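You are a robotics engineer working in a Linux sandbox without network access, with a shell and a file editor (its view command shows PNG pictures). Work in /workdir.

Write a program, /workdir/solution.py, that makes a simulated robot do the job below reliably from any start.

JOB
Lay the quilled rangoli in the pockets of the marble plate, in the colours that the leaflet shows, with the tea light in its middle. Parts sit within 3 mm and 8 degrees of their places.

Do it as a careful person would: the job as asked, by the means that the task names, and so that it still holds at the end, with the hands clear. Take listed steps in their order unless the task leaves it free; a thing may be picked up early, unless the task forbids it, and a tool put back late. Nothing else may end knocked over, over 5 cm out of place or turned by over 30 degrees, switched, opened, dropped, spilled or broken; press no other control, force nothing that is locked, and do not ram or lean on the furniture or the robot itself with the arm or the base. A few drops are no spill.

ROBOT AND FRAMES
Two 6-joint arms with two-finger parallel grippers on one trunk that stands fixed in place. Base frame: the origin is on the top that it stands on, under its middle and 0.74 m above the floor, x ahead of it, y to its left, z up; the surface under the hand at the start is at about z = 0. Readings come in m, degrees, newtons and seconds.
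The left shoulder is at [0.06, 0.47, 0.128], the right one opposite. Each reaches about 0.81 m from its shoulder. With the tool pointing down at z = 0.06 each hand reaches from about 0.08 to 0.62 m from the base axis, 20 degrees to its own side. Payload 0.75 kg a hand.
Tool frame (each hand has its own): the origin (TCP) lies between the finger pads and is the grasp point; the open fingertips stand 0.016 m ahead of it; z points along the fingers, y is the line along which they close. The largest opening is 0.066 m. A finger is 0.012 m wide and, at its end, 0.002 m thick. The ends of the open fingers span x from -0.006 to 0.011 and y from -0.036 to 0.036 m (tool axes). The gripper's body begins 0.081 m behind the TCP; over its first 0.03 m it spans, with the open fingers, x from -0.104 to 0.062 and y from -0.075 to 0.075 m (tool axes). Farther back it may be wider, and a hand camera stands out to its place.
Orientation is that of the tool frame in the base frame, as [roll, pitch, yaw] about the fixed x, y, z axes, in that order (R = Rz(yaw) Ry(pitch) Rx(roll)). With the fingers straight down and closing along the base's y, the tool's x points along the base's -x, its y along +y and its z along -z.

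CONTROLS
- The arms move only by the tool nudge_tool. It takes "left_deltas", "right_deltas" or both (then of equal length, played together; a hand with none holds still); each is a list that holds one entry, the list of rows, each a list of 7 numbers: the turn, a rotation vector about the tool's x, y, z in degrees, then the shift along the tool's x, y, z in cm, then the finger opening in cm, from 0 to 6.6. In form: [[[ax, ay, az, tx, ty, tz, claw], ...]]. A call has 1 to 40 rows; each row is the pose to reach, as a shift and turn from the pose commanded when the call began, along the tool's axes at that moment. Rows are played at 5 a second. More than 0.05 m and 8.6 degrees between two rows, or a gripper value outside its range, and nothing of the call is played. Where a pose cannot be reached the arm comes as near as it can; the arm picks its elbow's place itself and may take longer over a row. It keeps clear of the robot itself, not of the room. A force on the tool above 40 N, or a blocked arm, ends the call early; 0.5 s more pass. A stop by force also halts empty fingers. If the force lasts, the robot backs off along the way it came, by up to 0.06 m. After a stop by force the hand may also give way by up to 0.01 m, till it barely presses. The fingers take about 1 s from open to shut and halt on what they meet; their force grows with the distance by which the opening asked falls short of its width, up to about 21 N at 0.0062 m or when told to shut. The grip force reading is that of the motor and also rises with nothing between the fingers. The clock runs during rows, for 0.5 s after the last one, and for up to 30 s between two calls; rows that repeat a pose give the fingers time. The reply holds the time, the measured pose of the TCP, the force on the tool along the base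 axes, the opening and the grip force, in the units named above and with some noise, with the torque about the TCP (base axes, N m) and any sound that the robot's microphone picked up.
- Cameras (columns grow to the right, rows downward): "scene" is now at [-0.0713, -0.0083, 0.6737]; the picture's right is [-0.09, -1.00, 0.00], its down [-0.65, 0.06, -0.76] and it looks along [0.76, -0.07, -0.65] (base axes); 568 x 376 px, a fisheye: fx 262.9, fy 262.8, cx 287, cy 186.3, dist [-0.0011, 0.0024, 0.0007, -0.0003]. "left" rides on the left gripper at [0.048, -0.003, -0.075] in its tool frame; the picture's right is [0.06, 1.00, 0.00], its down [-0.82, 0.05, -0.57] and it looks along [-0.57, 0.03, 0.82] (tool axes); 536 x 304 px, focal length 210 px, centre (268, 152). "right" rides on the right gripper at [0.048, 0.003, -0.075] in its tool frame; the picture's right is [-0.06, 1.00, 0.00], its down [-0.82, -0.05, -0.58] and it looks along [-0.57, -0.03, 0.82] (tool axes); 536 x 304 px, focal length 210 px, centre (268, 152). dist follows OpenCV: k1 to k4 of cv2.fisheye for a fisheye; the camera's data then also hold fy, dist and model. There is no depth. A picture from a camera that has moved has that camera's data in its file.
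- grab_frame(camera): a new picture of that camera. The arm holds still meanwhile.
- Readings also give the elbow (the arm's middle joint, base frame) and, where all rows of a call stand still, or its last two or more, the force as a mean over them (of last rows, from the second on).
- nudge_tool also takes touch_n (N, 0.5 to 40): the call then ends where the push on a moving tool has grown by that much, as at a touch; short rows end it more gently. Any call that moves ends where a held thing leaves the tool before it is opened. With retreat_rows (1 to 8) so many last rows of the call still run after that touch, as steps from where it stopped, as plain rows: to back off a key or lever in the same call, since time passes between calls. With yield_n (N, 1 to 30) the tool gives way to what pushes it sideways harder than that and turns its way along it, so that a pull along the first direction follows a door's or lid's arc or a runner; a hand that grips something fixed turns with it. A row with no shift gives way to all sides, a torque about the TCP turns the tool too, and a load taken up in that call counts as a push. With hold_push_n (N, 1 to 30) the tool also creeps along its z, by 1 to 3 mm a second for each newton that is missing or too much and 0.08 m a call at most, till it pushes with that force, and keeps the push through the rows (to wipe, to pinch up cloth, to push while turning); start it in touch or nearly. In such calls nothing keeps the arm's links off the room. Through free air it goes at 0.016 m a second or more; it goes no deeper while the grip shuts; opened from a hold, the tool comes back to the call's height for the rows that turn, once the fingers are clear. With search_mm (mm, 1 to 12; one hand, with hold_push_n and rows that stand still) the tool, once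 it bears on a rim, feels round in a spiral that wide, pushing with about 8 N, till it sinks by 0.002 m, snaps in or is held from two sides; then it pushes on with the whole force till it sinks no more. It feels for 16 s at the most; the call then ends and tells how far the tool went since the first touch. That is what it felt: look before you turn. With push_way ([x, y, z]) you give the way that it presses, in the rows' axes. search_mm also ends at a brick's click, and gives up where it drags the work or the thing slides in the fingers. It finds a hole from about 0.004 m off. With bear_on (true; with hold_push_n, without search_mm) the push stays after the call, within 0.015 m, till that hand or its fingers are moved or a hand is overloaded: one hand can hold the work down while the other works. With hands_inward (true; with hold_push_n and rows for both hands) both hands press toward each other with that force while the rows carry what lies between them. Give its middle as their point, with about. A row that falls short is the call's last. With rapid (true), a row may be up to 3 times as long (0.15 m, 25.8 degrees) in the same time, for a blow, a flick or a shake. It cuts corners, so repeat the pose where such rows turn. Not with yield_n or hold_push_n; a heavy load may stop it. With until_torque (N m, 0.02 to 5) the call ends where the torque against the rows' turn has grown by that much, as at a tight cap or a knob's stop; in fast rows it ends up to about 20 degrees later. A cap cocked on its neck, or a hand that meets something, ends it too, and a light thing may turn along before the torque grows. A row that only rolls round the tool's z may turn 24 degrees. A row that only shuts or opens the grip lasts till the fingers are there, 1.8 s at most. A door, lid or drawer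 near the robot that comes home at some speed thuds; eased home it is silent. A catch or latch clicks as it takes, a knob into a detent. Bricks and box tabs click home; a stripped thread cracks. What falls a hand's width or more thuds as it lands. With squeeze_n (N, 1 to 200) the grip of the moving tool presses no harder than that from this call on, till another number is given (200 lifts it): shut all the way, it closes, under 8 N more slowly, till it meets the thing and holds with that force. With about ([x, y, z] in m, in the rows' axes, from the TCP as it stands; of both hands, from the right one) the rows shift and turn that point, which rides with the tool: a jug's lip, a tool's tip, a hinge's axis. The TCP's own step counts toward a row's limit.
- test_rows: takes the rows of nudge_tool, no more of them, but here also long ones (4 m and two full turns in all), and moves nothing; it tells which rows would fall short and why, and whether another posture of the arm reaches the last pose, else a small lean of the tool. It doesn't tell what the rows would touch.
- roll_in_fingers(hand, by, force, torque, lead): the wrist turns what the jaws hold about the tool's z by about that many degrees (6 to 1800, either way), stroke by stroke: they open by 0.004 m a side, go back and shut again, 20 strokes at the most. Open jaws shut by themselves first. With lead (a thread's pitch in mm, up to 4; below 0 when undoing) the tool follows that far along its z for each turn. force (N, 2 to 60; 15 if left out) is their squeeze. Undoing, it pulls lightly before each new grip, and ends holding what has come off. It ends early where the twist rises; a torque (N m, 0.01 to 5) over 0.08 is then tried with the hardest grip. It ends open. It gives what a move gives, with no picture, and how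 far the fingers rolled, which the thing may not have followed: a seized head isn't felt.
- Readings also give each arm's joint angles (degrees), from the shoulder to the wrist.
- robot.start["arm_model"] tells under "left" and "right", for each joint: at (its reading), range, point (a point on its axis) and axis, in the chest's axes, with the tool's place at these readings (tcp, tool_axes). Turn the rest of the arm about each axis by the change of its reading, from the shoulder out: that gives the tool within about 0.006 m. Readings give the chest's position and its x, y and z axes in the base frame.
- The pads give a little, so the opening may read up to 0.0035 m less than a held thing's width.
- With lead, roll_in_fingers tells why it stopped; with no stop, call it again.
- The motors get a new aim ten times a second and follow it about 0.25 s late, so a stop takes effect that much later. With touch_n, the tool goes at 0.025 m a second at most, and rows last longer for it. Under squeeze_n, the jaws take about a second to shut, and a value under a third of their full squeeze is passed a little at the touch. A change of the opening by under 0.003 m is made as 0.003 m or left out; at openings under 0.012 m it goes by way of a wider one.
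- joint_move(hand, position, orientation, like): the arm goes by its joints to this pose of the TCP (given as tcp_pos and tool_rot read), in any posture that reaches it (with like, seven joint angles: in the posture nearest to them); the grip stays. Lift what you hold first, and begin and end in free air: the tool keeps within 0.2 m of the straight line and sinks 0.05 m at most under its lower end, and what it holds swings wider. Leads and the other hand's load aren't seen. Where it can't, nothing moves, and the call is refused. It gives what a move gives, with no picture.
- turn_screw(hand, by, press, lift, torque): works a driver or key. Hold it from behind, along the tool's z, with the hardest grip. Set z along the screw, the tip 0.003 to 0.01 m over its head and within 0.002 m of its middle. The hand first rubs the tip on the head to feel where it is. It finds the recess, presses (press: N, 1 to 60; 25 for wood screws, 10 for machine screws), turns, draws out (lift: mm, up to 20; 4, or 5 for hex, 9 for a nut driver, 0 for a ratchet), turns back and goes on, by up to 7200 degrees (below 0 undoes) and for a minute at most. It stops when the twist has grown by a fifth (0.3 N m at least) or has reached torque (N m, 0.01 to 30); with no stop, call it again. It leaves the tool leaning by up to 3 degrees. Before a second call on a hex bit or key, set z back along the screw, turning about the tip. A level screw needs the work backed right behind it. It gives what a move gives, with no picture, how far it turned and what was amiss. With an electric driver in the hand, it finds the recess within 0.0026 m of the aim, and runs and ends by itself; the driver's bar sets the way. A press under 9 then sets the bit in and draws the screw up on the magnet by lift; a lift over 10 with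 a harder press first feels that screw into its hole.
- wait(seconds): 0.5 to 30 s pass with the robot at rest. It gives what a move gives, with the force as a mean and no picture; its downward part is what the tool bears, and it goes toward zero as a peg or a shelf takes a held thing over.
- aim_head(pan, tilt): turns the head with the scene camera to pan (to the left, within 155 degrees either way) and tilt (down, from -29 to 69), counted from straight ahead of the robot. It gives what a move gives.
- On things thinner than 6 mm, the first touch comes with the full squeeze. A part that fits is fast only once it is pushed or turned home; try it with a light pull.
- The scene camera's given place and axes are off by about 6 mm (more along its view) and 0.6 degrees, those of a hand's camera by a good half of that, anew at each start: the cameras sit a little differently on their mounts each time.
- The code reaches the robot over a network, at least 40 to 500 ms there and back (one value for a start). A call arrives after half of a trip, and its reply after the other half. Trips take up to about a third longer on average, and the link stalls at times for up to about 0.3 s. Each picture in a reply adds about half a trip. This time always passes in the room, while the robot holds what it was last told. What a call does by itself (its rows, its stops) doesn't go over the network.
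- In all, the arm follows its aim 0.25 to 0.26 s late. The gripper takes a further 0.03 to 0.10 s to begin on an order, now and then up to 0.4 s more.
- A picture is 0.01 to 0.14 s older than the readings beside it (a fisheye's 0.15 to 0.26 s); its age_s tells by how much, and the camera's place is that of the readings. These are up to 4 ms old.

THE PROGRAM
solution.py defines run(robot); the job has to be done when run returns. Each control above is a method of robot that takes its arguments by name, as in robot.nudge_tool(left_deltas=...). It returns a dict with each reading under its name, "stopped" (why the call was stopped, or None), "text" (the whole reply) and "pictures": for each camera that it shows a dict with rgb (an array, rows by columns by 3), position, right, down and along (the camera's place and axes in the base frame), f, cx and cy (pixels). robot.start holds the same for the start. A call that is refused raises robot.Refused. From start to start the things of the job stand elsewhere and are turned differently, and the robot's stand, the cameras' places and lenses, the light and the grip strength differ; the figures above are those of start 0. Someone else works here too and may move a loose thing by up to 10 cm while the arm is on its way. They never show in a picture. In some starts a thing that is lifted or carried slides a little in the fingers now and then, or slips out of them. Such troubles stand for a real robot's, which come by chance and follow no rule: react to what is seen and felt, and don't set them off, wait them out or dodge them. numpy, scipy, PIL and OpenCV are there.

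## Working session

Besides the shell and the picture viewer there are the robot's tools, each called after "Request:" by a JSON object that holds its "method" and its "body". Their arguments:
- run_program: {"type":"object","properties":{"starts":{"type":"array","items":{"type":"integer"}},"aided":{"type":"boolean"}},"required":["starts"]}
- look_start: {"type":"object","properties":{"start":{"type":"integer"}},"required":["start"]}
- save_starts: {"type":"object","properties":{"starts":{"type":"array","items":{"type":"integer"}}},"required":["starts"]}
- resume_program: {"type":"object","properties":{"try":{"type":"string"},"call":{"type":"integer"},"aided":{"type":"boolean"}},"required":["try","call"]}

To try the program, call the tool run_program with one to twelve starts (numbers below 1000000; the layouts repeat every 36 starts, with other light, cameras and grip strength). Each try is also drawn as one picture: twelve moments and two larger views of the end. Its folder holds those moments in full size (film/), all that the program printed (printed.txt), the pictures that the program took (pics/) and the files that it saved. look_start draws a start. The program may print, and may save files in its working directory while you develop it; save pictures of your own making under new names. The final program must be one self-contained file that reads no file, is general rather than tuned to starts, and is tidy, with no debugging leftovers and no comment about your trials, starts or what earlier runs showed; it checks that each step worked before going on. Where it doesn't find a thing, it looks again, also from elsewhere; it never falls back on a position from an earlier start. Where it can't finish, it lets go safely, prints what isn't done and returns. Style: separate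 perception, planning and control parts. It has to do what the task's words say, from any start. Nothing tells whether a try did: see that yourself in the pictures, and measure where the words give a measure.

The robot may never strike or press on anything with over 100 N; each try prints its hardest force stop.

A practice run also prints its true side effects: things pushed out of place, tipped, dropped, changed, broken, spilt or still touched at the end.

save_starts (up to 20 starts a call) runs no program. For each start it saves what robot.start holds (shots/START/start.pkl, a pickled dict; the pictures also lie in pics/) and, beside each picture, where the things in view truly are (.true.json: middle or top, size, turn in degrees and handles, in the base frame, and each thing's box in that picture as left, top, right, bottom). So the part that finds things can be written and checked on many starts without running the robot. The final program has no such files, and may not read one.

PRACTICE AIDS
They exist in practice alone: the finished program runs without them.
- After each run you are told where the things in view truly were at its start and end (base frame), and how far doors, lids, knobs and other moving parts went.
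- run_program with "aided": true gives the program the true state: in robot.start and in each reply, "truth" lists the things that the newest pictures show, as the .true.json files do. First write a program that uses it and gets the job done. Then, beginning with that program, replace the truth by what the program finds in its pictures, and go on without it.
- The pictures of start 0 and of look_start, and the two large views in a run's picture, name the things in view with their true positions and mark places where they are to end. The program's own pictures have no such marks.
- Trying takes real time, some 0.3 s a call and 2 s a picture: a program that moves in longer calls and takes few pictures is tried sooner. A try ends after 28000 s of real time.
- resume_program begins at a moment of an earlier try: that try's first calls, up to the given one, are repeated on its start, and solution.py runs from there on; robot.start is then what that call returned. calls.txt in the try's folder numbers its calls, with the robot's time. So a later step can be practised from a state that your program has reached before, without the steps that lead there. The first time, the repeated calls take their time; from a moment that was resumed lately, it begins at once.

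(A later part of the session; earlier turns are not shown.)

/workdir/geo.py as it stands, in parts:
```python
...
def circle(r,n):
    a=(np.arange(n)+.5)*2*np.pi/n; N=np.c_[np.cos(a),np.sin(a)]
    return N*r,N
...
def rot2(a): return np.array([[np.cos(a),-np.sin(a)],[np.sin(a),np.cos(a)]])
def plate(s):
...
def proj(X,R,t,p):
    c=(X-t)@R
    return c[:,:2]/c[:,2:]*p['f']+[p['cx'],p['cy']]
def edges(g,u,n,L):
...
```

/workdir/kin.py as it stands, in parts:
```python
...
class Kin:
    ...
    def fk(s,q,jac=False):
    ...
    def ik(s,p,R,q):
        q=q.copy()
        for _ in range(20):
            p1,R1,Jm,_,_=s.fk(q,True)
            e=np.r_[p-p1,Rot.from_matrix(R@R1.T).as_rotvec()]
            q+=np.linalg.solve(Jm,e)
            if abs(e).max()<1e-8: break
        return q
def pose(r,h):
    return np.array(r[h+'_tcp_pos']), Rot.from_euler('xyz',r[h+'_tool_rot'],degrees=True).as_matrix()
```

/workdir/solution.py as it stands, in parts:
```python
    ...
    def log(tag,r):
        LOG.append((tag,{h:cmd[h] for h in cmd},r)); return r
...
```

Request:
{"method": "run_program", "body": {"starts": [0,7], "aided": true}}

```text
start 0: the program ran to its end; ended at 255 s after 138 calls; force stops 0; side effects: none; picture: runs/006_start0/film.png
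truly, at the start (base frame, m): marble rangoli plate middle [0.337, -0.006, 0.007], turned -83.0 degrees; large quilled petal middle [0.354, 0.296, 0.012], turned 151.0 degrees; large quilled leaf middle [0.216, 0.24, 0.008], turned -62.0 degrees; large quilled coil middle [0.323, 0.374, 0.012], turned -95.0 degrees; large quilled petal middle [0.274, 0.209, 0.012], turned -93.0 degrees; large quilled leaf middle [0.446, 0.285, 0.012], turned -93.0 degrees; large quilled coil middle [0.385, 0.447, 0.008], turned -136.0 degrees; large quilled petal middle [0.262, 0.446, 0.008], turned -177.0 degrees; large quilled leaf middle [0.446, 0.361, 0.012], turned 83.0 degrees; large quilled coil middle [0.37, 0.216, 0.012], turned -20.0 degrees; large quilled petal middle [0.331, -0.219, 0.012], turned 101.0 degrees; large quilled leaf middle [0.274, -0.295, 0.012], turned -80.0 degrees; large quilled coil middle [0.331, -0.371, 0.012], turned -90.0 degrees; large quilled petal middle [0.274, -0.219, 0.012], turned 95.0 degrees; large quilled leaf middle [0.331, -0.295, 0.012], turned -88.0 degrees; large quilled coil middle [0.274, -0.371, 0.012], turned -96.0 degrees
truly, at the end (base frame, m): marble rangoli plate middle [0.337, -0.006, 0.007], turned -83.0 degrees; large quilled petal middle [0.354, 0.296, 0.012], turned 151.0 degrees; large quilled leaf middle [0.216, 0.24, 0.008], turned -62.0 degrees; large quilled coil middle [0.323, 0.374, 0.012], turned -95.0 degrees; large quilled petal middle [0.274, 0.209, 0.012], turned -93.0 degrees; large quilled leaf middle [0.446, 0.285, 0.012], turned -93.0 degrees; large quilled coil middle [0.385, 0.447, 0.008], turned -136.0 degrees; large quilled petal middle [0.262, 0.446, 0.008], turned -177.0 degrees; large quilled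 leaf middle [0.446, 0.361, 0.012], turned 83.0 degrees; large quilled coil middle [0.37, 0.216, 0.012], turned -20.0 degrees; large quilled petal middle [0.331, -0.219, 0.012], turned 101.0 degrees; large quilled leaf middle [0.274, -0.295, 0.012], turned -80.0 degrees; large quilled coil middle [0.331, -0.371, 0.012], turned -90.0 degrees; large quilled petal middle [0.274, -0.219, 0.012], turned 95.0 degrees; large quilled leaf middle [0.331, -0.295, 0.012], turned -88.0 degrees; large quilled coil middle [0.274, -0.371, 0.012], turned -96.0 degrees
left_mean force: [0.05, -0.06, -0.14]
left_ft_torque: [0.02, 0.01, 0.03]
left_grip_width: 0.0659
left_gripper_force: 0.0
left_joint angles: [-1.3, 15.3, 0.0, 64.9, 0.3, 100.9, -30.1]
left_elbow: [0.1961, 0.4729, 0.4021]
right_tcp_pos: [0.2858, 0.0523, 0.0714]
right_tool_rot: [-179.4, -0.4, 172.8]
right_ft_force: [-1.5, -4.3, -0.3]
right_mean force: [0.59, 1.3, 2.05]
right_ft_torque: [0.09, 0.01, 0.04]
right_grip_width: 0.015
right_gripper_force: 0.1
right_joint angles: [66.5, 51.3, 0.0, 38.4, 0.3, 91.0, 73.7]
right_elbow: [0.168, -0.221, 0.269]
right joints allow a turn about the tool's z of: [100.0, -240.0]
chest position: [0.0002, -0.0002, 0.128]
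chest axes: [[1.0, 0.0, 0.0], [0.0, 1.0, 0.0], [0.0, 0.0, 1.0]]
head pan, tilt: [-0.1, 55.0]
time_s: 249.8
left_tcp_pos: [0.4884, 0.4786, 0.2534]
left_tool_rot: [-179.2, -0.7, 151.2]
left_ft_force: [-0.5, 0.3, 0.7]
left_mean force: [-0.27, -0.2, -0.11]
left_ft_torque: [0.01, 0.0, -0.01]
left_grip_width: 0.0659
left_gripper_force: 0.0
left_joint angles: [-1.3, 15.3, 0.0, 64.9, 0.3, 100.9, -30.1]
left_elbow: [0.1961, 0.4729, 0.4021]
right_tcp_pos: [0.2858, 0.0523, 0.0708]
right_tool_rot: [-179.4, -0.4, 172.8]
right_ft_force: [-0.6, -0.7, 1.0]
right_mean force: [-0.23, -0.75, 1.16]
right_ft_torque: [-0.1, 0.06, -0.02]
right_grip_width: 0.0
right_gripper_force: 16.4
right_joint angles: [66.5, 51.3, 0.0, 38.4, 0.2, 91.0, 73.7]
right_elbow: [0.168, -0.221, 0.269]
right joints allow a turn about the tool's z of: [100.0, -240.0]
chest position: [0.0002, -0.0002, 0.128]
chest axes: [[1.0, 0.0, 0.0], [0.0, 1.0, 0.0], [0.0, 0.0, 1.0]]
head pan, tilt: [-0.1, 55.0]
time_s: 255.1
left_tcp_pos: [0.4884, 0.4786, 0.2534]
left_tool_rot: [-179.2, -0.7, 151.2]
left_ft_force: [0.1, -0.2, -0.1]
left_mean force: [-0.2, -0.1, -0.47]
left_ft_torque: [0.0, -0.03, 0.0]
left_grip_width: 0.0659
left_gripper_force: 0.1
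left_joint angles: [-1.3, 15.3, 0.0, 64.9, 0.3, 100.9, -30.1]
left_elbow: [0.1961, 0.4729, 0.4021]
right_tcp_pos: [0.1459, -0.3756, 0.2459]
right_tool_rot: [179.8, -0.2, 172.7]
right_ft_force: [1.8, 3.4, 2.4]
right_mean force: [1.85, 2.4, 3.24]
right_ft_torque: [0.16, -0.21, -0.05]
right_grip_width: 0.0659
right_gripper_force: 0.1
right_joint angles: [47.4, -44.1, 0.0, 122.4, 0.3, 101.7, 54.7]
right_elbow: [-0.052, -0.592, 0.3852]
right joints allow a turn about the tool's z of: [120.0, -230.0]
chest position: [0.0002, -0.0002, 0.128]
chest axes: [[1.0, 0.0, 0.0], [0.0, 1.0, 0.0], [0.0, 0.0, 1.0]]
head pan, tilt: [-0.1, 55.0]

start 7: the program ran to its end; ended at 200 s after 138 calls; force stops 0; side effects: none; picture: runs/006_start7/film.png
truly, at the start (base frame, m): marble rangoli plate middle [0.353, -0.042, 0.007], turned -88.0 degrees; large quilled petal middle [0.269, 0.295, 0.012], turned 102.0 degrees; large quilled leaf middle [0.345, 0.398, 0.008], turned -90.0 degrees; large quilled coil middle [0.368, 0.337, 0.012], turned -95.0 degrees; large quilled petal middle [0.274, 0.159, 0.012], turned -93.0 degrees; large quilled leaf middle [0.446, 0.235, 0.012], turned -93.0 degrees; large quilled coil middle [0.333, 0.19, 0.012], turned -19.0 degrees; large quilled petal middle [0.252, 0.226, 0.012], turned 31.0 degrees; large quilled leaf middle [0.446, 0.311, 0.012], turned 83.0 degrees; large quilled coil middle [0.296, 0.423, 0.008], turned -111.0 degrees; large quilled petal middle [0.331, -0.269, 0.012], turned 101.0 degrees; large quilled leaf middle [0.274, -0.345, 0.012], turned -80.0 degrees; large quilled coil middle [0.331, -0.421, 0.012], turned -90.0 degrees; large quilled petal middle [0.274, -0.269, 0.012], turned 95.0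 degrees; large quilled leaf middle [0.331, -0.345, 0.012], turned -88.0 degrees; large quilled coil middle [0.274, -0.421, 0.012], turned -96.0 degrees
truly, at the end (base frame, m): marble rangoli plate middle [0.353, -0.042, 0.007], turned -88.0 degrees; large quilled petal middle [0.269, 0.295, 0.012], turned 102.0 degrees; large quilled leaf middle [0.345, 0.398, 0.008], turned -90.0 degrees; large quilled coil middle [0.368, 0.337, 0.012], turned -95.0 degrees; large quilled petal middle [0.274, 0.159, 0.012], turned -93.0 degrees; large quilled leaf middle [0.446, 0.235, 0.012], turned -93.0 degrees; large quilled coil middle [0.333, 0.19, 0.012], turned -19.0 degrees; large quilled petal middle [0.252, 0.226, 0.012], turned 31.0 degrees; large quilled leaf middle [0.446, 0.311, 0.012], turned 83.0 degrees; large quilled coil middle [0.296, 0.423, 0.008], turned -111.0 degrees; large quilled petal middle [0.331, -0.269, 0.012], turned 101.0 degrees; large quilled leaf middle [0.274, -0.345, 0.012], turned -80.0 degrees; large quilled coil middle [0.331, -0.421, 0.012], turned -90.0 degrees; large quilled petal middle [0.274, -0.269, 0.012], turned 95.0 degrees; large quilled leaf middle [0.331, -0.345, 0.012], turned -88.0 degrees; large quilled coil middle [0.274, -0.421, 0.012], turned -96.0 degrees
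ean force: [0.06, -0.22, 0.04]
left_ft_torque: [0.0, -0.02, 0.03]
left_grip_width: 0.066
left_gripper_force: 0.1
left_joint angles: [-26.4, -40.8, 0.0, 121.6, 0.4, 100.1, -22.8]
left_elbow: [-0.0751, 0.403, 0.3939]
right_tcp_pos: [0.3058, 0.0336, 0.0753]
right_tool_rot: [-179.3, -0.6, 170.0]
right_ft_force: [-0.4, -0.4, 0.5]
right_mean force: [-0.26, -0.11, 1.07]
right_ft_torque: [-0.04, -0.02, -0.01]
right_grip_width: 0.015
right_gripper_force: 0.1
right_joint angles: [63.8, 48.2, 0.0, 43.4, 0.4, 89.2, 73.8]
right_elbow: [0.1761, -0.234, 0.284]
right joints allow a turn about the tool's z of: [100.0, -240.0]
chest position: [0.0001, 0.0, 0.128]
chest axes: [[1.0, 0.0, 0.0], [0.0, 1.0, 0.0], [0.0, 0.0, 1.0]]
head pan, tilt: [-0.1, 54.9]
time_s: 195.7
left_tcp_pos: [0.1879, 0.5322, 0.2425]
left_tool_rot: [-179.3, -0.6, -176.4]
left_ft_force: [0.3, -0.3, 0.1]
left_mean force: [-0.03, -0.05, -0.25]
left_ft_torque: [0.01, 0.01, 0.0]
left_grip_width: 0.066
left_gripper_force: 0.1
left_joint angles: [-26.4, -40.8, 0.0, 121.6, 0.4, 100.1, -22.8]
left_elbow: [-0.0751, 0.403, 0.3939]
right_tcp_pos: [0.3059, 0.0337, 0.0753]
right_tool_rot: [-179.3, -0.6, 170.0]
right_ft_force: [-6.3, -13.4, -1.7]
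right_mean force: [-5.44, -11.1, -1.28]
right_ft_torque: [0.21, -0.1, 0.0]
right_grip_width: 0.0
right_gripper_force: 24.3
right_joint angles: [63.8, 48.3, 0.0, 43.3, 0.4, 89.2, 73.8]
right_elbow: [0.1759, -0.2329, 0.2829]
right joints allow a turn about the tool's z of: [100.0, -240.0]
chest position: [0.0001, 0.0, 0.128]
chest axes: [[1.0, 0.0, 0.0], [0.0, 1.0, 0.0], [0.0, 0.0, 1.0]]
head pan, tilt: [-0.1, 54.9]
time_s: 200.0
left_tcp_pos: [0.1879, 0.5322, 0.2425]
left_tool_rot: [-179.3, -0.6, -176.4]
left_ft_force: [0.2, -0.9, -0.4]
left_mean force: [0.24, 0.03, 0.22]
left_ft_torque: [-0.03, -0.02, 0.02]
left_grip_width: 0.066
left_gripper_force: 0.0
left_joint angles: [-26.4, -40.8, 0.0, 121.6, 0.4, 100.1, -22.8]
left_elbow: [-0.0751, 0.403, 0.3939]
right_tcp_pos: [0.1362, -0.3472, 0.2517]
right_tool_rot: [179.9, -0.4, 170.0]
right_ft_force: [2.0, 3.0, 3.5]
right_mean force: [1.57, 2.9, 2.42]
right_ft_torque: [0.18, -0.13, 0.01]
right_grip_width: 0.066
right_gripper_force: 0.0
right_joint angles: [57.6, -40.6, 0.0, 119.7, 0.5, 100.9, 67.6]
right_elbow: [-0.0201, -0.5968, 0.395]
right joints allow a turn about the tool's z of: [100.0, -240.0]
chest position: [0.0001, 0.0, 0.128]
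chest axes: [[1.0, 0.0, 0.0], [0.0, 1.0, 0.0], [0.0, 0.0, 1.0]]
head pan, tilt: [-0.1, 54.9]
```

```bash
cd /workdir; python3 - <<'E'
import pickle,numpy as np
from kin import *
np.set_printoptions(precision=1,suppress=True,linewidth=200)
for s in (0,7):
  L=pickle.load(open(f'runs/006_start{s}/log.pkl','rb'))
  for h in ('left','right'):
    last=None;n=0
    for i,(tag,cmd,r) in enumerate(L):
        if tag!='go' or (last is not None and np.allclose(last,cmd[h][0])): continue
        last=cmd[h][0]; p,R=pose(r,h)
        n+=1
        if n<13: print(s,h,i,cmd[h][0]*1000,round(np.degrees(np.arctan2(-cmd[h][1][1,0],-cmd[h][1][0,0]))),(p-cmd[h][0])*1000,Rot.from_matrix(R@cmd[h][1].T).as_rotvec(degrees=True),r[h+'_joint angles'],r['stopped'],[l for l in r['text'].split('\n') if not l.startswith(('left','right','time','chest','head'))])
E
```

```text
0 left 1 [336.1 105.4 210.9] 0 [ 0.  -0.1 -0.2] [ 0.7  0.6 -0.4] [52.8, 20.6, 0.0, 65.0, 0.1, 95.3, 52.4] None []
0 left 2 [250. 450. 250.] 0 [ 4.2 -0.3  5.2] [-0.5  0.1 -0.3] [5.5, -30.7, 0.0, 113.3, 0.5, 97.4, 5.2] None []
0 left 5 [338.9  66.1  83. ] 105 [-3.   2.5  1.3] [ 0.6  0.7 -0.5] [55.4, 29.6, 0.0, 74.9, 0.2, 76.4, 159.9] None []
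0 left 7 [306.9 -18.3 144.5] -51 [-0.6  1.5 -0.3] [0.8 0.5 0.1] [63.1, 44.3, 0.0, 37.5, 0.1, 99.2, 11.9] None []
0 left 9 [344.9 -81.6 137.8] -14 [-30.9  49.    5.1] [  0.6   0.7 -29.3] [63.1, 56.2, 0.0, 14.9, 0.1, 109.8, 19.9] None []
0 left 11 [309.8  40.1  97.3] -38 [32.2 52.2 -2.6] [  1.2   1.4 -28.5] [53.3, 26.6, 0.0, 77.9, 0.0, 77.4, -13.8] None []
0 left 13 [278.4 -21.5  88.3] -94 [ 7.  76.4  4.5] [  0.7   0.8 -28.6] [61.5, 26.3, 0.0, 78.8, 0.1, 76.0, -61.0] None []
0 left 15 [377.1 -41.1 113.7] 114 [-15.9  28.8   4.9] [  0.4   0.8 -29.3] [57.9, 54.1, 0.0, 23.9, 0.3, 102.8, 143.1] None []
0 left 17 [380.   30.  118.7] -90 [17.4 17.6 -7.2] [  1.1   1.7 -28.9] [51.3, 42.8, 0.0, 46.5, 0.2, 92.7, -67.3] None []
0 left 19 [282.7  69.2 116.4] -136 [50.5 61.  -0.4] [  0.9   1.3 -28.5] [51.2, 18.5, 0.0, 86.5, 0.0, 76.5, -113.7] None []
0 left 21 [356.8  38.3 125.2] 96 [23.9 29.8  5.1] [  0.4   0.9 -29.1] [51.3, 34.2, 0.0, 58.2, 0.2, 88.5, 118.2] None []
0 left 23 [263.3  -1.4 111.3] -152 [19.1 79.2 -0.2] [  1.1   0.9 -28.5] [60.5, 21.5, 0.0, 83.0, -0.2, 77.0, -119.9] None []
0 right 1 [ 250. -450.  250.] 0 [ 3.1 -0.8  3. ] [0.1 0.3 0.2] [5.5, -30.8, 0.0, 113.9, 0.1, 97.3, 5.3] None []
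0 right 72 [380.  -31.3 118.9] 113 [-2.1 -2.7 -1.6] [-0.6  0.4  0. ] [53.9, 41.2, 0.0, 48.4, -0.1, 91.2, -59.3] None []
0 right 74 [380.  -47.1  93.1] 149 [ -3.3  -0.  -14.1] [-1.8  1.1  0. ] [53.2, 39.9, 0.0, 57.9, -0.2, 84.2, -95.6] None []
0 right 76 [298.2  36.1 132.8] 133 [-3.3 -1.1 -2.4] [-0.7  0.2  0.4] [65.1, 48.0, 0.0, 33.3, -0.2, 99.4, -68.1] None []
0 right 78 [317.2 -18.7 129.8] 38 [ -1.4  -0.3 -12.9] [-2.   0.9  0.6] [60.5, 36.6, 0.0, 56.7, -0.2, 88.9, 22.1] None []
0 right 80 [350.8  48.3 135.4] 64 [-12.2 -25.4  -5.8] [-1.1  0.3 -8.8] [60.6, 55.5, 0.0, 19.0, -0.2, 106.6, 5.2] None []
0 right 82 [328.7 -27.2  79.9] 111 [-25.2 -20.9 -13.1] [-1.7  0.7 -8.4] [60.1, 31.3, 0.0, 75.6, -0.1, 75.0, -42.6] None []
0 right 84 [302.4 -35.7  98.2] 3 [-23.1 -15.4 -11.5] [-1.6  0.5 -8.3] [62.4, 27.1, 0.0, 78.6, -0.1, 75.9, 67.9] None []
0 right 86 [380.   37.9 141.2] -50 [-18.6 -29.4  -7.8] [-1.1  0.4 -6.4] [57.8, 57.1, 0.0, 15.1, -0.1, 109.0, 114.4] None []
0 right 88 [352.5  60.8 132.1] 25 [ -1.9 -42.8  -2.9] [ -1.   -0.  -46.4] [59.3, 58.8, 0.0, 12.4, -0.1, 109.7, 80.7] None []
0 right 90 [269.3  -7.8  89.2] 132 [-26.2  36.4 -14.7] [ -2.2  -0.3 -46.3] [69.9, 41.0, 0.0, 56.9, -0.2, 84.3, -15.3] None []
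0 right 92 [338.   39.6  96.6] -53 [-15.3 -26.8  -2. ] [ -0.7  -0.1 -45.7] [61.5, 44.2, 0.0, 47.1, -0.1, 89.3, 160.1] None []
7 left 1 [346.5  66.9 210.1] 0 [ 0.   0.  -0.1] [ 0.8  0.5 -0.3] [54.6, 30.3, 0.0, 49.5, 0.0, 101.2, 54.2] None []
7 left 2 [250. 450. 250.] 0 [3.4 0.1 5. ] [-0.4  0.2 -0.3] [5.6, -30.8, 0.0, 113.4, 0.4, 97.6, 5.3] None []
7 left 5 [354.9  30.1  83. ] 105 [-2.1  2.6  2.2] [ 0.7  0.5 -0.4] [56.2, 38.2, 0.0, 59.9, 0.0, 82.8, 160.9] None []
7 left 7 [322.9 -54.3 144.5] -51 [  7.6  25.  -15.2] [ 0.8 -0.  41. ] [61.6, 56.4, 0.0, 17.3, -0.1, 107.2, 51.2] None []
7 left 9 [ 360.9 -117.6  137.8] -14 [-29.2  87.6  -9.3] [0.6 0.2 4.8] [61.5, 58.1, 0.0, 14.0, -0.1, 108.6, 52.3] None []
7 left 11 [325.8   4.1  97.3] -38 [-41.8  84.6 -15.2] [1.4 0.6 5.5] [59.6, 21.6, 0.0, 88.5, -0.1, 71.4, 26.6] None []
7 left 13 [294.4 -57.5  88.3] -94 [-35.   83.5  -7.2] [0.4 0.2 5.3] [65.8, 29.4, 0.0, 76.0, 0.0, 75.1, -22.8] None []
7 left 15 [380.  -77.1 113.7] 114 [-32.6  91.3  -8.5] [0.5 0.4 2.5] [57.7, 40.8, 0.0, 51.4, 0.2, 88.4, 174.5] None []
7 left 17 [380.   -6.  118.7] -90 [-35.8  89.9 -18.3] [1.2 1.2 3.6] [53.5, 27.7, 0.0, 75.0, 0.3, 79.0, -32.7] None []
7 left 19 [298.7  33.2 116.4] -136 [-36.3  86.4 -13.1] [1.  0.9 3.6] [59.9, 13.4, 0.0, 96.7, 0.3, 71.2, -73.0] None []
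7 left 21 [372.8   2.3 125.2] 96 [-37.7  91.4  -8.6] [0.3 0.7 3. ] [53.7, 23.7, 0.0, 78.4, 0.4, 78.6, 152.5] None []
7 left 23 [279.3 -37.4 111.3] -152 [-32.   84.8  -9.5] [0.6 0.6 3.9] [66.0, 23.7, 0.0, 81.2, 0.3, 75.9, -82.2] None []
7 right 1 [ 250. -450.  250.] 0 [-0.1 -0.6  2. ] [-0.2  0.7  0.1] [6.0, -31.2, 0.0, 114.2, -0.1, 97.8, 5.9] None []
7 right 72 [380.  -67.3 118.9] 113 [-1.4 -1.9 -1.4] [-0.6  0.5  0.1] [51.5, 33.7, 0.0, 61.6, 0.0, 85.5, -61.7] None []
7 right 74 [380.  -83.1  93.1] 149 [ -3.1  -1.1 -11.7] [-1.6  1.2 -0.2] [50.6, 33.1, 0.0, 69.6, -0.1, 79.3, -98.0] None []
7 right 76 [314.2   0.1 132.8] 133 [-3.1 -1.9 -2.3] [-0.6  0.2  0.5] [61.8, 38.6, 0.0, 50.4, -0.2, 91.7, -71.4] None []
7 right 78 [333.2 -54.7 129.8] 38 [ -2.9   0.6 -12. ] [-1.6  1.   0.6] [57.0, 30.9, 0.0, 66.3, 0.0, 84.8, 18.5] None []
7 right 80 [366.8  12.3 135.4] 64 [-2.2 -4.  -1.9] [-0.4  0.2 -1.5] [57.5, 55.5, 0.0, 18.2, 0.0, 106.9, -5.1] None []
7 right 82 [344.7 -63.2  79.9] 111 [ -6.8  -4.6 -12.3] [-1.9  1.2 -1.3] [55.4, 31.8, 0.0, 74.5, -0.1, 76.0, -54.5] None []
7 right 84 [318.4 -71.7  98.2] 3 [ -4.1  -3.7 -10.9] [-1.5  0.9 -0.8] [57.2, 26.5, 0.0, 79.5, 0.0, 75.8, 55.3] None []
7 right 86 [380.    1.9 141.2] -50 [-4.4 -4.  -2.5] [-0.5  0.3 -0.7] [56.0, 54.4, 0.0, 19.3, 0.1, 106.9, 106.9] None []
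7 right 88 [368.5  24.8 132.1] 25 [  2.4 -21.3  -1.1] [ -1.2   0.3 -46.8] [56.7, 58.5, 0.0, 12.7, 0.1, 110.0, 78.6] None []
7 right 90 [285.3 -43.8  89.2] 132 [-22.   59.3 -11.2] [ -2.1  -0.2 -46.9] [67.4, 39.5, 0.0, 59.0, -0.2, 83.6, -17.3] None []
7 right 92 [354.    3.6  96.6] -53 [-10.1  -4.1   1.4] [ -0.8   0.  -46.3] [58.9, 44.1, 0.0, 46.8, -0.1, 89.9, 158.0] None []
```

```bash
cd /workdir; cat > pv.py <<'E'
import numpy as np, cv2
from geo import *
S=np.array([28.39,66.87,13.91,32.6,89.84,23.61,9.84,100.79,11.94])/1000
PM,PN,PI=plate(S); TOP=0.014
def T_(R,t):
    T=np.eye(4);T[:3,:3]=R;T[:3,3]=t;return T
def camT(p):
    R=np.array([p['right'],p['down'],p['along']]).T
    return T_(Rot.from_matrix(R).as_matrix(),p['position'])
def Rz(a): return Rot.from_euler('z',a).as_matrix()
def plateT(x,y,a): return T_(Rz(a),[x,y,TOP])
def fingers(rgb):
    d=cv2.morphologyEx((rgb.max(2)<80).astype(np.uint8),cv2.MORPH_OPEN,np.ones((5,5),np.uint8))
    n,lab=cv2.connectedComponents(d)
    return np.isin(lab,[k for k in np.unique(lab[-1]) if k])
def template(a,res):
    n=int(0.14/res); t=np.zeros((2*n+1,2*n+1),np.float32)
    cv2.circle(t,(n,n),int(0.135/res),-1,-1)
    for i in [19]+list(range(19)):
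        q=PM[PI==i]@rot2(a).T/res+n
        cv2.fillConvexPoly(t,cv2.convexHull((q*16).round().astype(np.int32)),0.6 if i==19 else -1.5,shift=4)
    return cv2.GaussianBlur(t,(0,0),1)
def coarse(p,T,c,span):
    res=0.003; n=int((span+0.14)/res); g=np.arange(-n,n+1)*res
    X=np.stack([*np.meshgrid(c[0]+g,c[1]+g),np.full((2*n+1,)*2,TOP)],-1).reshape(-1,3)
    u=proj(X,T[:3,:3],T[:3,3],p); u[((X-T[:3,3])@T[:3,2])<0.02]=-9
    u=u.reshape(2*n+1,2*n+1,2).astype(np.float32)
    w=cv2.GaussianBlur(p['rgb'].min(2),(0,0),1).astype(np.float32)
    W=cv2.remap(w,u,None,cv2.INTER_LINEAR); V=cv2.remap((~fingers(p['rgb'])).astype(np.uint8),u,None,cv2.INTER_NEAREST)
    top=np.maximum(cv2.dilate(W,np.ones((15,15))),0.75*np.percentile(w,98))
    F=(np.clip((W/top-0.76)/0.08,-1,1)*V).astype(np.float32)
    best=(-1e9,)
    for a in np.radians(np.arange(-30,30,3)):
        m=cv2.matchTemplate(F,template(a,res),cv2.TM_CCORR); _,v,_,l=cv2.minMaxLoc(m)
        if v>best[0]: best=(v,c[0]+(l[0]-m.shape[1]//2)*res,c[1]+(l[1]-m.shape[0]//2)*res,a)
    return best
def refine(p,T,sched=(10,7,5,3,2,1.5,1.5),chan=None):
    "T: camera in plate frame"
    rgb=p['rgb']; g=rgb.min(2).astype(np.float32) if chan is None else cv2.cvtColor(rgb,cv2.COLOR_RGB2GRAY).astype(np.float32)
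    bad=cv2.dilate(fingers(rgb).astype(np.uint8),np.ones((7,7)))
    M=np.c_[PM,0*PM[:,0]]; Tn=np.c_[-PN[:,1],PN[:,0],0*PN[:,0]]; N3=np.c_[PN,0*PN[:,0]]
    R,t=T[:3,:3],T[:3,3]
    for L in sched:
        u=proj(M,R,t,p); d=proj(M+Tn*1e-4,R,t,p)-u; n=np.c_[d[:,1],-d[:,0]]; n/=np.linalg.norm(n,axis=1)[:,None]
        n*=np.sign(((proj(M+N3*1e-4,R,t,p)-u)*n).sum(1))[:,None]
        vis=((M-t)@R[:,2]>0.03)&(u>2).all(1)&(u<[533,301]).all(1)
        ui=np.clip(u.round(),0,[535,303]).astype(int); vis&=bad[ui[:,1],ui[:,0]]==0
        if vis.sum()<30: return None,0,0,0
        off,st=edges(g,u[vis],n[vis],L); k=st>10
        Mk,nk,e=M[vis][k],n[vis][k],(u[vis]+off[:,None]*n[vis])[k]
        for it in range(4):
            c=(Mk-t)@R; r=((c[:,:2]/c[:,2:]*p['f']+[p['cx'],p['cy']]-e)*nk).sum(1)
            gr=np.c_[nk,-(nk*c[:,:2]).sum(1)/c[:,2]]*p['f']/c[:,2:]
            Jm=np.c_[np.cross(gr,c),-gr]
            w=1/(1+(r/(L/4))**2)
            H=Jm.T@(Jm*w[:,None]); x=np.linalg.solve(H+np.eye(6),-Jm.T@(w*r))
            t=t+R@x[3:]; R=R@Rot.from_rotvec(x[:3]).as_matrix()
    return T_(R,t),(abs(r)<0.6).sum(),vis.sum(),np.median(abs(r))
E
cat > t3.py <<'E'
import pickle,sys,time
from pv import *
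from kin import *
np.set_printoptions(precision=1,suppress=True,linewidth=200)
out={}
for s in (0,7):
    L=pickle.load(open(f'runs/006_start{s}/log.pkl','rb'))
    pl=[t for t in L[4][2]['truth']['things'] if 'plate' in t['name']][0] if isinstance(L[4][2]['truth'],dict) else [t for t in L[4][2]['truth'] if 'plate' in t['name']][0]
    a0=np.radians(pl['yaw']+90); PT=plateT(*pl['centre'][:2],a0)
    for i,(tag,cmd,r) in enumerate(L):
        if tag!='shot' or 'scene' in r['pictures']: continue
        h,p=list(r['pictures'].items())[0]; T=camT(p); rr=L[i-1][2]
        v,x,y,a=coarse(p,T,pl['centre'],0.05)
        a=a0+(a-a0+np.pi/6)%(np.pi/3)-np.pi/6
        C,n,nv,med=refine(p,np.linalg.inv(plateT(x,y,a))@T)
        if C is None or n<150 or n<0.6*nv: print(s,h,i,'fail',round(v),n,nv); continue
        W=PT@C
        out.setdefault((s,h),[]).append((rr,p,W,T,L[0][2]['arm_model'][h],n))
        if s==0 and h=='left': print(s,h,i,round(v),n,nv,'%.2f'%med,(W[:3,3]-T[:3,3])*1000,Rot.from_matrix(W[:3,:3]@T[:3,:3].T).as_rotvec(degrees=True),rr[h+'_joint angles'])
pickle.dump(out,open('cal1.pkl','wb'))
print({k:len(v) for k,v in out.items()})
E
time python3 t3.py
```

```text
0 left 6 1408 299 301 0.10 [-5.5 -7.5  2. ] [ 0.6 -3.2 -0.1] [55.4, 29.6, 0.0, 74.9, 0.2, 76.4, 159.9]
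0 left 8 2537 515 517 0.10 [-3.7 -9.5 -0.2] [-0.1 -3.1  1.1] [63.1, 44.3, 0.0, 37.5, 0.1, 99.2, 11.9]
0 left 10 2362 491 492 0.10 [-4.9 -9.  -0.8] [-0.3 -3.1  1.7] [63.1, 56.2, 0.0, 14.9, 0.1, 109.8, 19.9]
0 left 12 2838 588 588 0.10 [ -1.1 -10.7   1.4] [ 0.6 -3.1 -0.1] [53.3, 26.6, 0.0, 77.9, 0.0, 77.4, -13.8]
0 left 14 2221 483 489 0.10 [ -3.7 -11.8   3.3] [-0.  -3.  -0.1] [61.5, 26.3, 0.0, 78.8, 0.1, 76.0, -61.0]
0 left 16 2540 503 504 0.10 [-5.9 -6.   1. ] [ 0.4 -3.3  1.3] [57.9, 54.1, 0.0, 23.9, 0.3, 102.8, 143.1]
0 left 18 2897 590 592 0.09 [ -5.2 -11.3   3.3] [ 0.9 -3.2  0.8] [51.3, 42.8, 0.0, 46.5, 0.2, 92.7, -67.3]
0 left 20 2242 435 436 0.09 [ -3.9 -10.7   4.6] [ 0.8 -3.  -0.2] [51.2, 18.5, 0.0, 86.5, 0.0, 76.5, -113.7]
0 left 22 1289 266 266 0.08 [-4.2 -7.2 -0.2] [ 1.  -3.5  0.5] [51.3, 34.2, 0.0, 58.2, 0.2, 88.5, 118.2]
0 left 24 1643 333 338 0.09 [ -5.3 -10.5   4.6] [ 0.3 -3.  -0.1] [60.5, 21.5, 0.0, 83.0, -0.2, 77.0, -119.9]
0 left 26 3056 646 647 0.10 [ -4.4 -11.2   3.6] [ 0.9 -3.1  0.5] [49.9, 33.6, 0.0, 59.6, 0.1, 87.8, -73.8]
0 left 28 1758 349 350 0.10 [-3.3 -7.3 -1.5] [ 0.5 -3.4  1. ] [54.5, 46.6, 0.0, 37.9, 0.3, 96.5, 73.5]
0 left 30 1456 304 304 0.09 [-1.1 -7.2 -0.1] [ 0.6 -3.3  0.1] [54.3, 19.7, 0.0, 81.8, 0.2, 80.1, 83.3]
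0 left 32 1991 378 389 0.10 [ -4.9 -10.9   4.3] [ 0.6 -2.9 -0.3] [54.3, 21.4, 0.0, 85.8, 0.1, 72.8, -120.8]
0 left 34 2374 472 472 0.09 [ -2.8 -10.3   1. ] [ 0.9 -3.2  1. ] [49.1, 39.8, 0.0, 44.0, 0.1, 97.2, -13.4]
0 left 36 2645 629 629 0.10 [-2.8 -7.5 -0.2] [-0.2 -3.2  0.8] [66.3, 37.9, 0.0, 51.4, 0.0, 91.9, 75.9]
0 left 38 996 263 263 0.09 [ -0.3 -10.    2.5] [ 1.8 -2.9  0.2] [33.6, 28.1, 0.0, 69.8, 0.1, 83.3, -38.0]
0 left 40 fail 526 138 138
0 left 42 1733 494 495 0.09 [ -1.8 -10.7   3.8] [ 2.  -2.7  0.8] [30.8, 29.7, 0.0, 59.5, 0.1, 91.7, -67.5]
0 left 44 583 183 183 0.09 [ 0.1 -8.9  2.1] [ 2.6 -2.5  0.7] [19.5, 22.4, 0.0, 68.0, 0.1, 91.1, -33.8]
0 left 46 1645 366 367 0.09 [ -0.6 -10.1   3.1] [ 1.8 -2.9  0.6] [34.8, 20.4, 0.0, 71.8, 0.1, 89.3, -44.1]
0 left 48 2125 472 472 0.09 [ -2.2 -10.6   3. ] [ 1.6 -3.   0.9] [38.4, 28.5, 0.0, 56.8, -0.1, 95.4, -54.0]
0 left 50 1520 349 349 0.11 [ 0.9 -9.1  2.8] [ 1.8 -2.9  0.3] [33.8, 9.3, 0.0, 89.2, 0.2, 83.2, -31.5]
0 left 52 1699 363 365 0.11 [ 1.2 -9.2  1.7] [ 1.3 -3.  -0.1] [41.6, 11.8, 0.0, 92.3, 0.1, 76.3, -9.7]
0 left 54 fail 797 142 142
0 left 56 843 206 207 0.09 [ 0.4 -9.2  3. ] [ 2.  -2.8  0.7] [30.4, 18.5, 0.0, 71.9, 0.1, 90.3, -31.6]
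0 left 58 2215 468 470 0.11 [-1.7 -9.3 -0.7] [ 0.3 -3.2  0.1] [56.7, 35.3, 0.0, 65.2, 0.1, 80.6, 27.4]
0 left 60 2046 441 442 0.10 [-1.7 -9.4 -0.6] [ 0.3 -3.2  0.1] [56.7, 35.3, 0.0, 65.1, 0.0, 80.6, 27.9]
0 left 62 1945 417 417 0.09 [-1.9 -9.2 -0.7] [ 0.3 -3.2  0.1] [56.7, 35.6, 0.0, 64.7, 0.1, 80.8, 27.9]
0 left 64 1818 405 407 0.10 [-1.9 -9.2 -0.8] [ 0.3 -3.2  0.2] [56.7, 35.6, 0.0, 64.5, 0.1, 80.9, 27.9]
0 left 66 1744 376 377 0.10 [-1.8 -9.2 -0.7] [ 0.3 -3.2  0.1] [56.7, 35.6, 0.0, 64.5, 0.0, 80.8, 27.9]
0 left 68 1664 338 338 0.08 [-2.  -9.2 -0.7] [ 0.3 -3.2  0.1] [56.7, 35.7, 0.0, 64.5, 0.0, 80.9, 27.9]
0 left 70 1568 296 296 0.11 [-1.8 -9.5 -0.6] [ 0.3 -3.2  0.1] [56.7, 35.7, 0.0, 64.4, 0.1, 80.9, 27.9]
7 left 22 fail 419 72 72
7 left 40 fail 531 50 179
7 left 44 fail 345 29 91
7 left 54 fail 547 98 98
7 left 56 fail 534 78 111
{(0, 'left'): 31, (0, 'right'): 33, (7, 'left'): 28, (7, 'right'): 33}
real	0m40.711s
user	0m35.721s
sys	0m4.352s
```

```bash
cd /workdir; cat > t4.py <<'E'
import pickle,sys,time
from pv import *
from kin import *
from scipy.optimize import least_squares
np.set_printoptions(precision=2,suppress=True,linewidth=200)
D=pickle.load(open('cal1.pkl','rb'))
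def ex(v): return T_(Rot.from_rotvec(v[3:]).as_matrix(),v[:3])
def lg(T): return np.r_[T[:3,3],Rot.from_matrix(T[:3,:3]).as_rotvec()]
for key,V in D.items():
    h=key[1]; K=Kin(V[0][4])
    Ms=[np.linalg.inv(T_(*pose(v[0],h)[::-1]))@v[3] for v in V]
    M=T_(Rot.from_matrix([m[:3,:3] for m in Ms]).mean().as_matrix(),np.median([m[:3,3] for m in Ms],0))
    Q=[];G=[]
    for v in V:
        T=v[3]@np.linalg.inv(M); q=K.ik(T[:3,3],T[:3,:3],np.radians(np.array(v[0][h+'_joint angles'])[J])); Q.append(q)
        p,R,Jm,A,P=K.fk(q,True)
        g=np.array([0,0,-1.]); tq=lambda j,x: A[j]@np.cross(x-P[j],g)
        cm=p-0.1*R[:,2]
        G.append([tq(1,P[2]),tq(1,cm),tq(2,cm),tq(3,cm),tq(4,cm),tq(4,p+R[:,0]*.1)])
    Q=np.array(Q);G=np.array(G)
    def model(x,i):
        d=x[:6].copy(); d[1]+=x[6]*G[i,0]+x[7]*G[i,1]; d[2]+=x[8]*G[i,2]; d[3]+=x[9]*G[i,3]; d[4]+=x[10]*G[i,4]
        p,R=K.fk(Q[i]+d); return ex(np.r_[x[11:13],0,0,0,x[13]])@T_(R,p)@M@ex(x[14:20])
    def res(x):
        out=[]
        for i,v in enumerate(V):
            W=model(x,i); o=np.linalg.inv(M)
            a=W@o@ex([0,0,.02,0,0,0]); b=v[2]@o@ex([0,0,.02,0,0,0])
            out.append(np.r_[(b[:3,3]-a[:3,3])*1000,Rot.from_matrix(b[:3,:3]@a[:3,:3].T).as_rotvec(degrees=True)*3])
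        return np.r_[np.concatenate(out),x/sg*.3]
    for name,sag in (('nosag',1e-6),('sag',.1)):
        sg=np.r_[[.05]*6,[sag]*5,.001,.001,.01,[.003]*3,[.01]*3]
        o=least_squares(res,np.zeros(20),x_scale=sg)
        r=o.fun[:-20].reshape(-1,6)/[1,1,1,3,3,3]
        print(key,name,'rms',r.std(0),'max',abs(r).max(0))
        print('   off',np.degrees(o.x[:6]),'sag',np.degrees(o.x[6:11]),'pl',o.x[11:13]*1000,'mount',o.x[14:17]*1000,np.degrees(o.x[17:]))
    if key==(0,'left'):
        for i,v in enumerate(V[:26]):
            W=model(o.x,i); Tt=np.linalg.inv(ex(np.r_[o.x[11:13],0,0,0,o.x[13]]))@v[2]@np.linalg.inv(M@ex(o.x[14:20]))
            print(np.degrees(K.ik(Tt[:3,3],Tt[:3,:3],Q[i])-Q[i]),r[i],np.degrees(Q[i]).round(), np.sign(Q[i]-Q[i-1]))
E
time python3 t4.py
```

```text
(0, 'left') nosag rms [0.19 0.15 0.21 0.12 0.1  0.04] max [0.64 0.39 0.61 0.23 0.22 0.09]
   off [ 1.51  0.43 -0.94 -3.04 -0.82  1.62] sag [-0. -0. -0.  0. -0.] pl [-0.69 -4.08] mount [1.01 2.19 0.79] [-0.04 -0.03 -0.14]
(0, 'left') sag rms [0.19 0.15 0.21 0.12 0.1  0.04] max [0.65 0.37 0.59 0.23 0.22 0.09]
   off [ 1.52  0.32 -0.56 -3.04 -0.82  1.61] sag [-0.58  0.5  -1.35  0.4  -0.29] pl [-0.7 -4.1] mount [1.   2.24 0.73] [-0.04 -0.03 -0.13]
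[ 1.5   0.48 -0.97 -2.99 -0.75  1.52] [-0.14  0.16 -0.14  0.05  0.08 -0.05] [ 56.  29.  75.   0.  76. 160.] [-1. -1.  1.  1. -1.  1.]
[ 1.39  0.28 -0.66 -2.84 -1.05  1.55] [ 0.38  0.25  0.04 -0.17  0.13  0.02] [63. 44. 38.  0. 99. 12.] [ 1.  1. -1. -1.  1. -1.]
[ 1.42 -0.79  1.47 -2.82 -2.16  1.73] [ 0.19  0.15  0.11 -0.22  0.1   0.09] [ 63.  56.  16.   0. 109.  20.] [-1.  1. -1.  1.  1.  1.]
[ 1.5   0.47 -1.03 -3.01 -0.73  1.57] [ 0.04  0.    0.23  0.01  0.05 -0.01] [ 53.  27.  78.  -0.  77. -14.] [-1. -1.  1. -1. -1. -1.]
[ 1.39  0.41 -0.93 -2.78 -0.89  1.4 ] [ 0.15 -0.12  0.22 -0.19  0.18 -0.02] [ 62.  26.  79.   0.  76. -61.] [ 1. -1.  1.  1. -1. -1.]
[ 1.48  0.43 -0.95 -2.94 -0.82  1.65] [-0.03  0.01  0.07 -0.06  0.08  0.06] [ 58.  53.  26.   0. 102. 143.] [-1.  1. -1.  1.  1.  1.]
[ 1.53  0.51 -1.09 -3.05 -0.72  1.65] [-0.07 -0.13  0.11  0.03  0.01  0.03] [ 51.  43.  47.   0.  93. -67.] [-1. -1.  1. -1. -1. -1.]
[ 1.44  0.49 -1.   -2.92 -0.76  1.45] [ 0.06  0.09 -0.06 -0.02  0.13 -0.05] [  51.   18.   87.   -0.   76. -114.] [-1. -1.  1. -1. -1. -1.]
[ 1.67  0.58 -1.12 -3.3  -0.7   1.72] [-0.23 -0.37 -0.28  0.23 -0.15 -0.04] [ 51.  34.  59.   0.  88. 118.] [ 1.  1. -1.  1.  1.  1.]
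[ 1.41  0.53 -1.08 -2.85 -0.65  1.38] [ 0.1   0.13  0.07  0.02  0.22 -0.07] [  61.   21.   83.   -0.   77. -120.] [ 1. -1.  1. -1. -1. -1.]
[ 1.53  0.46 -0.95 -3.05 -0.84  1.65] [-0.05 -0.05 -0.08  0.01 -0.01  0.02] [ 50.  34.  60.   0.  88. -74.] [-1.  1. -1.  1.  1.  1.]
[ 1.52  0.24 -0.51 -3.09 -1.16  1.63] [ 0.09  0.16 -0.23 -0.06 -0.1   0.  ] [54. 46. 38.  0. 96. 74.] [ 1.  1. -1.  1.  1.  1.]
[ 1.49  0.56 -1.15 -2.99 -0.67  1.55] [ 0.2  -0.28  0.2   0.02  0.07 -0.02] [54. 20. 82.  0. 80. 83.] [-1. -1.  1. -1. -1.  1.]
[ 1.46  0.53 -1.03 -2.88 -0.72  1.45] [-0.13 -0.03 -0.21 -0.    0.18 -0.05] [  54.   21.   86.    0.   73. -121.] [ 1.  1.  1. -1. -1. -1.]
[ 1.51  0.5  -1.05 -3.09 -0.75  1.6 ] [ 0.16  0.13  0.07  0.06 -0.02  0.  ] [ 49.  40.  44.   0.  97. -13.] [-1.  1. -1.  1.  1.  1.]
[ 1.39  0.43 -1.04 -2.84 -0.75  1.55] [ 0.32  0.15  0.59 -0.1   0.18  0.06] [66. 38. 52.  0. 92. 76.] [ 1. -1.  1. -1. -1.  1.]
[ 1.58  0.42 -0.92 -3.22 -0.83  1.67] [-0.02  0.2   0.1   0.15 -0.11 -0.02] [ 34.  28.  70.   0.  83. -38.] [-1. -1.  1.  1. -1. -1.]
[ 1.61  0.51 -1.06 -3.22 -0.74  1.75] [-0.02 -0.15  0.03  0.17 -0.06  0.05] [ 31.  30.  60.   0.  92. -67.] [-1.  1. -1.  1.  1. -1.]
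[ 1.7   0.26 -0.59 -3.32 -1.08  1.83] [-0.65 -0.24 -0.29  0.23 -0.18  0.02] [ 20.  22.  68.   0.  91. -34.] [-1. -1.  1.  1. -1.  1.]
[ 1.6   0.48 -1.02 -3.2  -0.76  1.73] [-0.04 -0.07  0.14  0.14 -0.08  0.03] [ 35.  20.  72.   0.  89. -44.] [ 1. -1.  1. -1. -1. -1.]
[ 1.56  0.53 -1.05 -3.16 -0.8   1.66] [ 0.23 -0.11 -0.19  0.1  -0.07  0.02] [ 38.  29.  57.  -0.  95. -54.] [ 1.  1. -1. -1.  1. -1.]
[ 1.65  0.44 -0.94 -3.26 -0.8   1.8 ] [-0.19 -0.    0.08  0.19 -0.12  0.03] [ 34.   9.  89.   0.  83. -31.] [-1. -1.  1.  1. -1.  1.]
[ 1.57  0.48 -1.01 -3.15 -0.76  1.66] [ 0.03 -0.05  0.14  0.09 -0.05 -0.03] [ 42.  12.  92.   0.  76. -10.] [ 1.  1.  1. -1. -1.  1.]
[ 1.61  0.5  -1.11 -3.28 -0.69  1.69] [ 0.17  0.11  0.47  0.21 -0.1  -0.  ] [ 30.  18.  72.   0.  90. -32.] [-1.  1. -1.  1.  1. -1.]
[ 1.49  0.44 -0.9  -2.97 -0.92  1.57] [ 0.02 -0.07 -0.19 -0.08  0.04  0.  ] [57. 35. 65.  0. 81. 27.] [ 1.  1. -1.  1. -1.  1.]
[ 1.49  0.46 -0.95 -2.98 -0.87  1.56] [ 0.04 -0.13 -0.11 -0.06  0.04 -0.02] [57. 35. 65. -0. 80. 28.] [-1.  1. -1. -1. -1.  1.]
(0, 'right') nosag rms [0.46 0.6  0.41 0.04 0.05 0.03] max [1.26 2.32 1.47 0.13 0.1  0.08]
   off [-0.44 -0.29  0.   -0.32  1.32  3.27] sag [-0. -0. -0.  0. -0.] pl [ 0.2  -0.44] mount [ 0.54 -1.6  11.25] [ 0.17 -0.34 -0.1 ]
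(0, 'right') sag rms [0.45 0.59 0.41 0.04 0.05 0.03] max [1.22 2.36 1.48 0.13 0.1  0.08]
   off [-0.43 -0.62  0.31 -0.32  1.33  3.27] sag [-1.18  1.15 -1.16  1.04 -5.92] pl [ 0.2  -0.47] mount [ 0.54 -1.65 11.32] [ 0.17 -0.34 -0.1 ]
(7, 'left') nosag rms [0.23 0.22 0.39 0.08 0.06 0.06] max [0.68 0.53 0.87 0.17 0.16 0.18]
   off [ 0.49  0.23 -1.   -1.76  1.55  3.22] sag [-0. -0. -0.  0. -0.] pl [-0.54 -3.6 ] mount [ 4.67 -1.31  5.81] [ 0.25  0.45 -0.01]
(7, 'left') sag rms [0.21 0.2  0.4  0.07 0.06 0.06] max [0.65 0.42 0.9  0.15 0.15 0.18]
   off [ 0.51 -0.55 -0.06 -1.76  1.53  3.19] sag [-3.63  3.28 -3.57  0.38 -1.1 ] pl [-0.54 -3.44] mount [ 4.65 -1.11  5.5 ] [ 0.24  0.46 -0.01]
(7, 'right') nosag rms [0.41 0.59 0.63 0.08 0.06 0.12] max [0.92 1.68 1.81 0.26 0.18 0.28]
   off [ 1.11  0.34  0.03 -1.33 -1.28 -2.4 ] sag [-0. -0.  0. -0. -0.] pl [-0.25  0.65] mount [ 0.22 -1.27  1.22] [-0.23  0.14 -0.03]
(7, 'right') sag rms [0.39 0.53 0.56 0.09 0.06 0.12] max [0.81 1.46 1.4  0.28 0.15 0.28]
   off [ 1.12  0.16 -1.45 -1.33 -1.46 -2.4 ] sag [-1.82  1.31  5.33 -0.75 -1.36] pl [-0.24  0.43] mount [ 0.19 -0.64  0.24] [-0.25  0.14 -0.02]
real	0m26.867s
user	0m24.973s
sys	0m0.355s
```

```bash
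cd /workdir; cat > t5.py <<'E'
import pickle,sys,time
from pv import *
from kin import *
from scipy.optimize import least_squares
np.set_printoptions(precision=3,suppress=True,linewidth=200)
D=pickle.load(open('cal1.pkl','rb'))
PL={0:(.337,-.006,np.radians(7)),7:(.353,-.042,np.radians(2))}
def ex(v): return T_(Rot.from_rotvec(v[3:]).as_matrix(),v[:3])
M=np.c_[PM,0*PM[:,0]]; Tn=np.c_[-PN[:,1],PN[:,0],0*PN[:,0]]; N3=np.c_[PN,0*PN[:,0]]
for key,V in D.items():
  for chan in (0,1):
    obs=[]
    for v in V[:26]:
        p=v[1]; C=np.linalg.inv(plateT(*PL[key[0]]))@v[2]; R,t=C[:3,:3],C[:3,3]; rgb=p['rgb']
        g=rgb.min(2).astype(np.float32) if chan==0 else cv2.cvtColor(rgb,cv2.COLOR_RGB2GRAY).astype(np.float32)
        bad=cv2.dilate(fingers(rgb).astype(np.uint8),np.ones((7,7)))
        u=proj(M,R,t,p); d=proj(M+Tn*1e-4,R,t,p)-u; n=np.c_[d[:,1],-d[:,0]]; n/=np.linalg.norm(n,axis=1)[:,None]
        n*=np.sign(((proj(M+N3*1e-4,R,t,p)-u)*n).sum(1))[:,None]
        vis=((M-t)@R[:,2]>0.03)&(u>2).all(1)&(u<[533,301]).all(1)
        ui=np.clip(u.round(),0,[535,303]).astype(int); vis&=bad[ui[:,1],ui[:,0]]==0
        off,st=edges(g,u[vis],n[vis],1.5); k=st>10
        obs.append((C,np.where(vis)[0][k],n[vis][k],(u[vis]+off[:,None]*n[vis])[k]))
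    def r1(o,x,d):
        C,i,n,e=o; C=C@ex(d); X=M[i]+N3[i]*np.where(PI[i]==19,x[5],x[6])[:,None]/1000
        c=(X-C[:3,3])@C[:3,:3]; m=c[:,:2]/c[:,2:]; m=m*(1+x[3]*(m*m).sum(1))[:,None]
        return ((m*(210.2+x[0])+[268+x[1],152+x[2]]-e)*n).sum(1)+x[4]
    x=np.zeros(7); ds=np.zeros((len(obs),6))
    for it in range(5):
        H=np.eye(7)*1e-3;b=np.zeros(7);st=[];rs=[]
        for o,d in zip(obs,ds):
            r=r1(o,x,d); A=np.array([(r1(o,x+1e-5*e,d)-r)/1e-5 for e in np.eye(7)]).T; B=np.array([(r1(o,x,d+1e-6*e)-r)/1e-6 for e in np.eye(6)]).T
            w=np.sqrt(1/(1+(r/.3)**2)); A*=w[:,None];B*=w[:,None]; rs.append(r); r=r*w
            Bi=np.linalg.pinv(B); A2=A-B@(Bi@A); H+=A2.T@A2; b-=A2.T@r; st.append((Bi@A,Bi@r))
        dx=np.linalg.solve(H,b); x+=dx
        for j,(a,c) in enumerate(st): ds[j]-=a@dx+c
        if it==0: m0=np.median(abs(np.concatenate(rs)))
    print(key,chan,'df,dcx,dcy,k1,biaspx,rim,pocket',x,'med %.3f %.3f'%(m0,np.median(abs(np.concatenate(rs)))))
E
time python3 t5.py
```

```text
(0, 'left') 0 df,dcx,dcy,k1,biaspx,rim,pocket [ 0.482 -0.453 -0.225  0.    -0.154  0.267  0.134] med 0.095 0.097
(0, 'left') 1 df,dcx,dcy,k1,biaspx,rim,pocket [ 0.468 -0.45  -0.209  0.    -0.151  0.27   0.132] med 0.097 0.098
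(0, 'right') 0 df,dcx,dcy,k1,biaspx,rim,pocket [ 2.328 -0.546  1.065  0.    -0.284  0.205  0.121] med 0.160 0.100
(0, 'right') 1 df,dcx,dcy,k1,biaspx,rim,pocket [ 1.612 -0.52   0.644  0.    -0.273  0.241  0.119] med 0.151 0.100
(7, 'left') 0 df,dcx,dcy,k1,biaspx,rim,pocket [ 0.616 -0.465 -0.128 -0.    -0.156  0.261  0.133] med 0.094 0.093
(7, 'left') 1 df,dcx,dcy,k1,biaspx,rim,pocket [ 0.955 -0.439  0.149 -0.    -0.153  0.27   0.132] med 0.093 0.093
(7, 'right') 0 df,dcx,dcy,k1,biaspx,rim,pocket [-1.502 -0.498 -1.522  0.    -0.247  0.2    0.12 ] med 0.140 0.105
(7, 'right') 1 df,dcx,dcy,k1,biaspx,rim,pocket [-1.649 -0.498 -1.555  0.    -0.242  0.211  0.118] med 0.137 0.105
real	0m14.388s
user	0m10.684s
sys	0m1.269s
```

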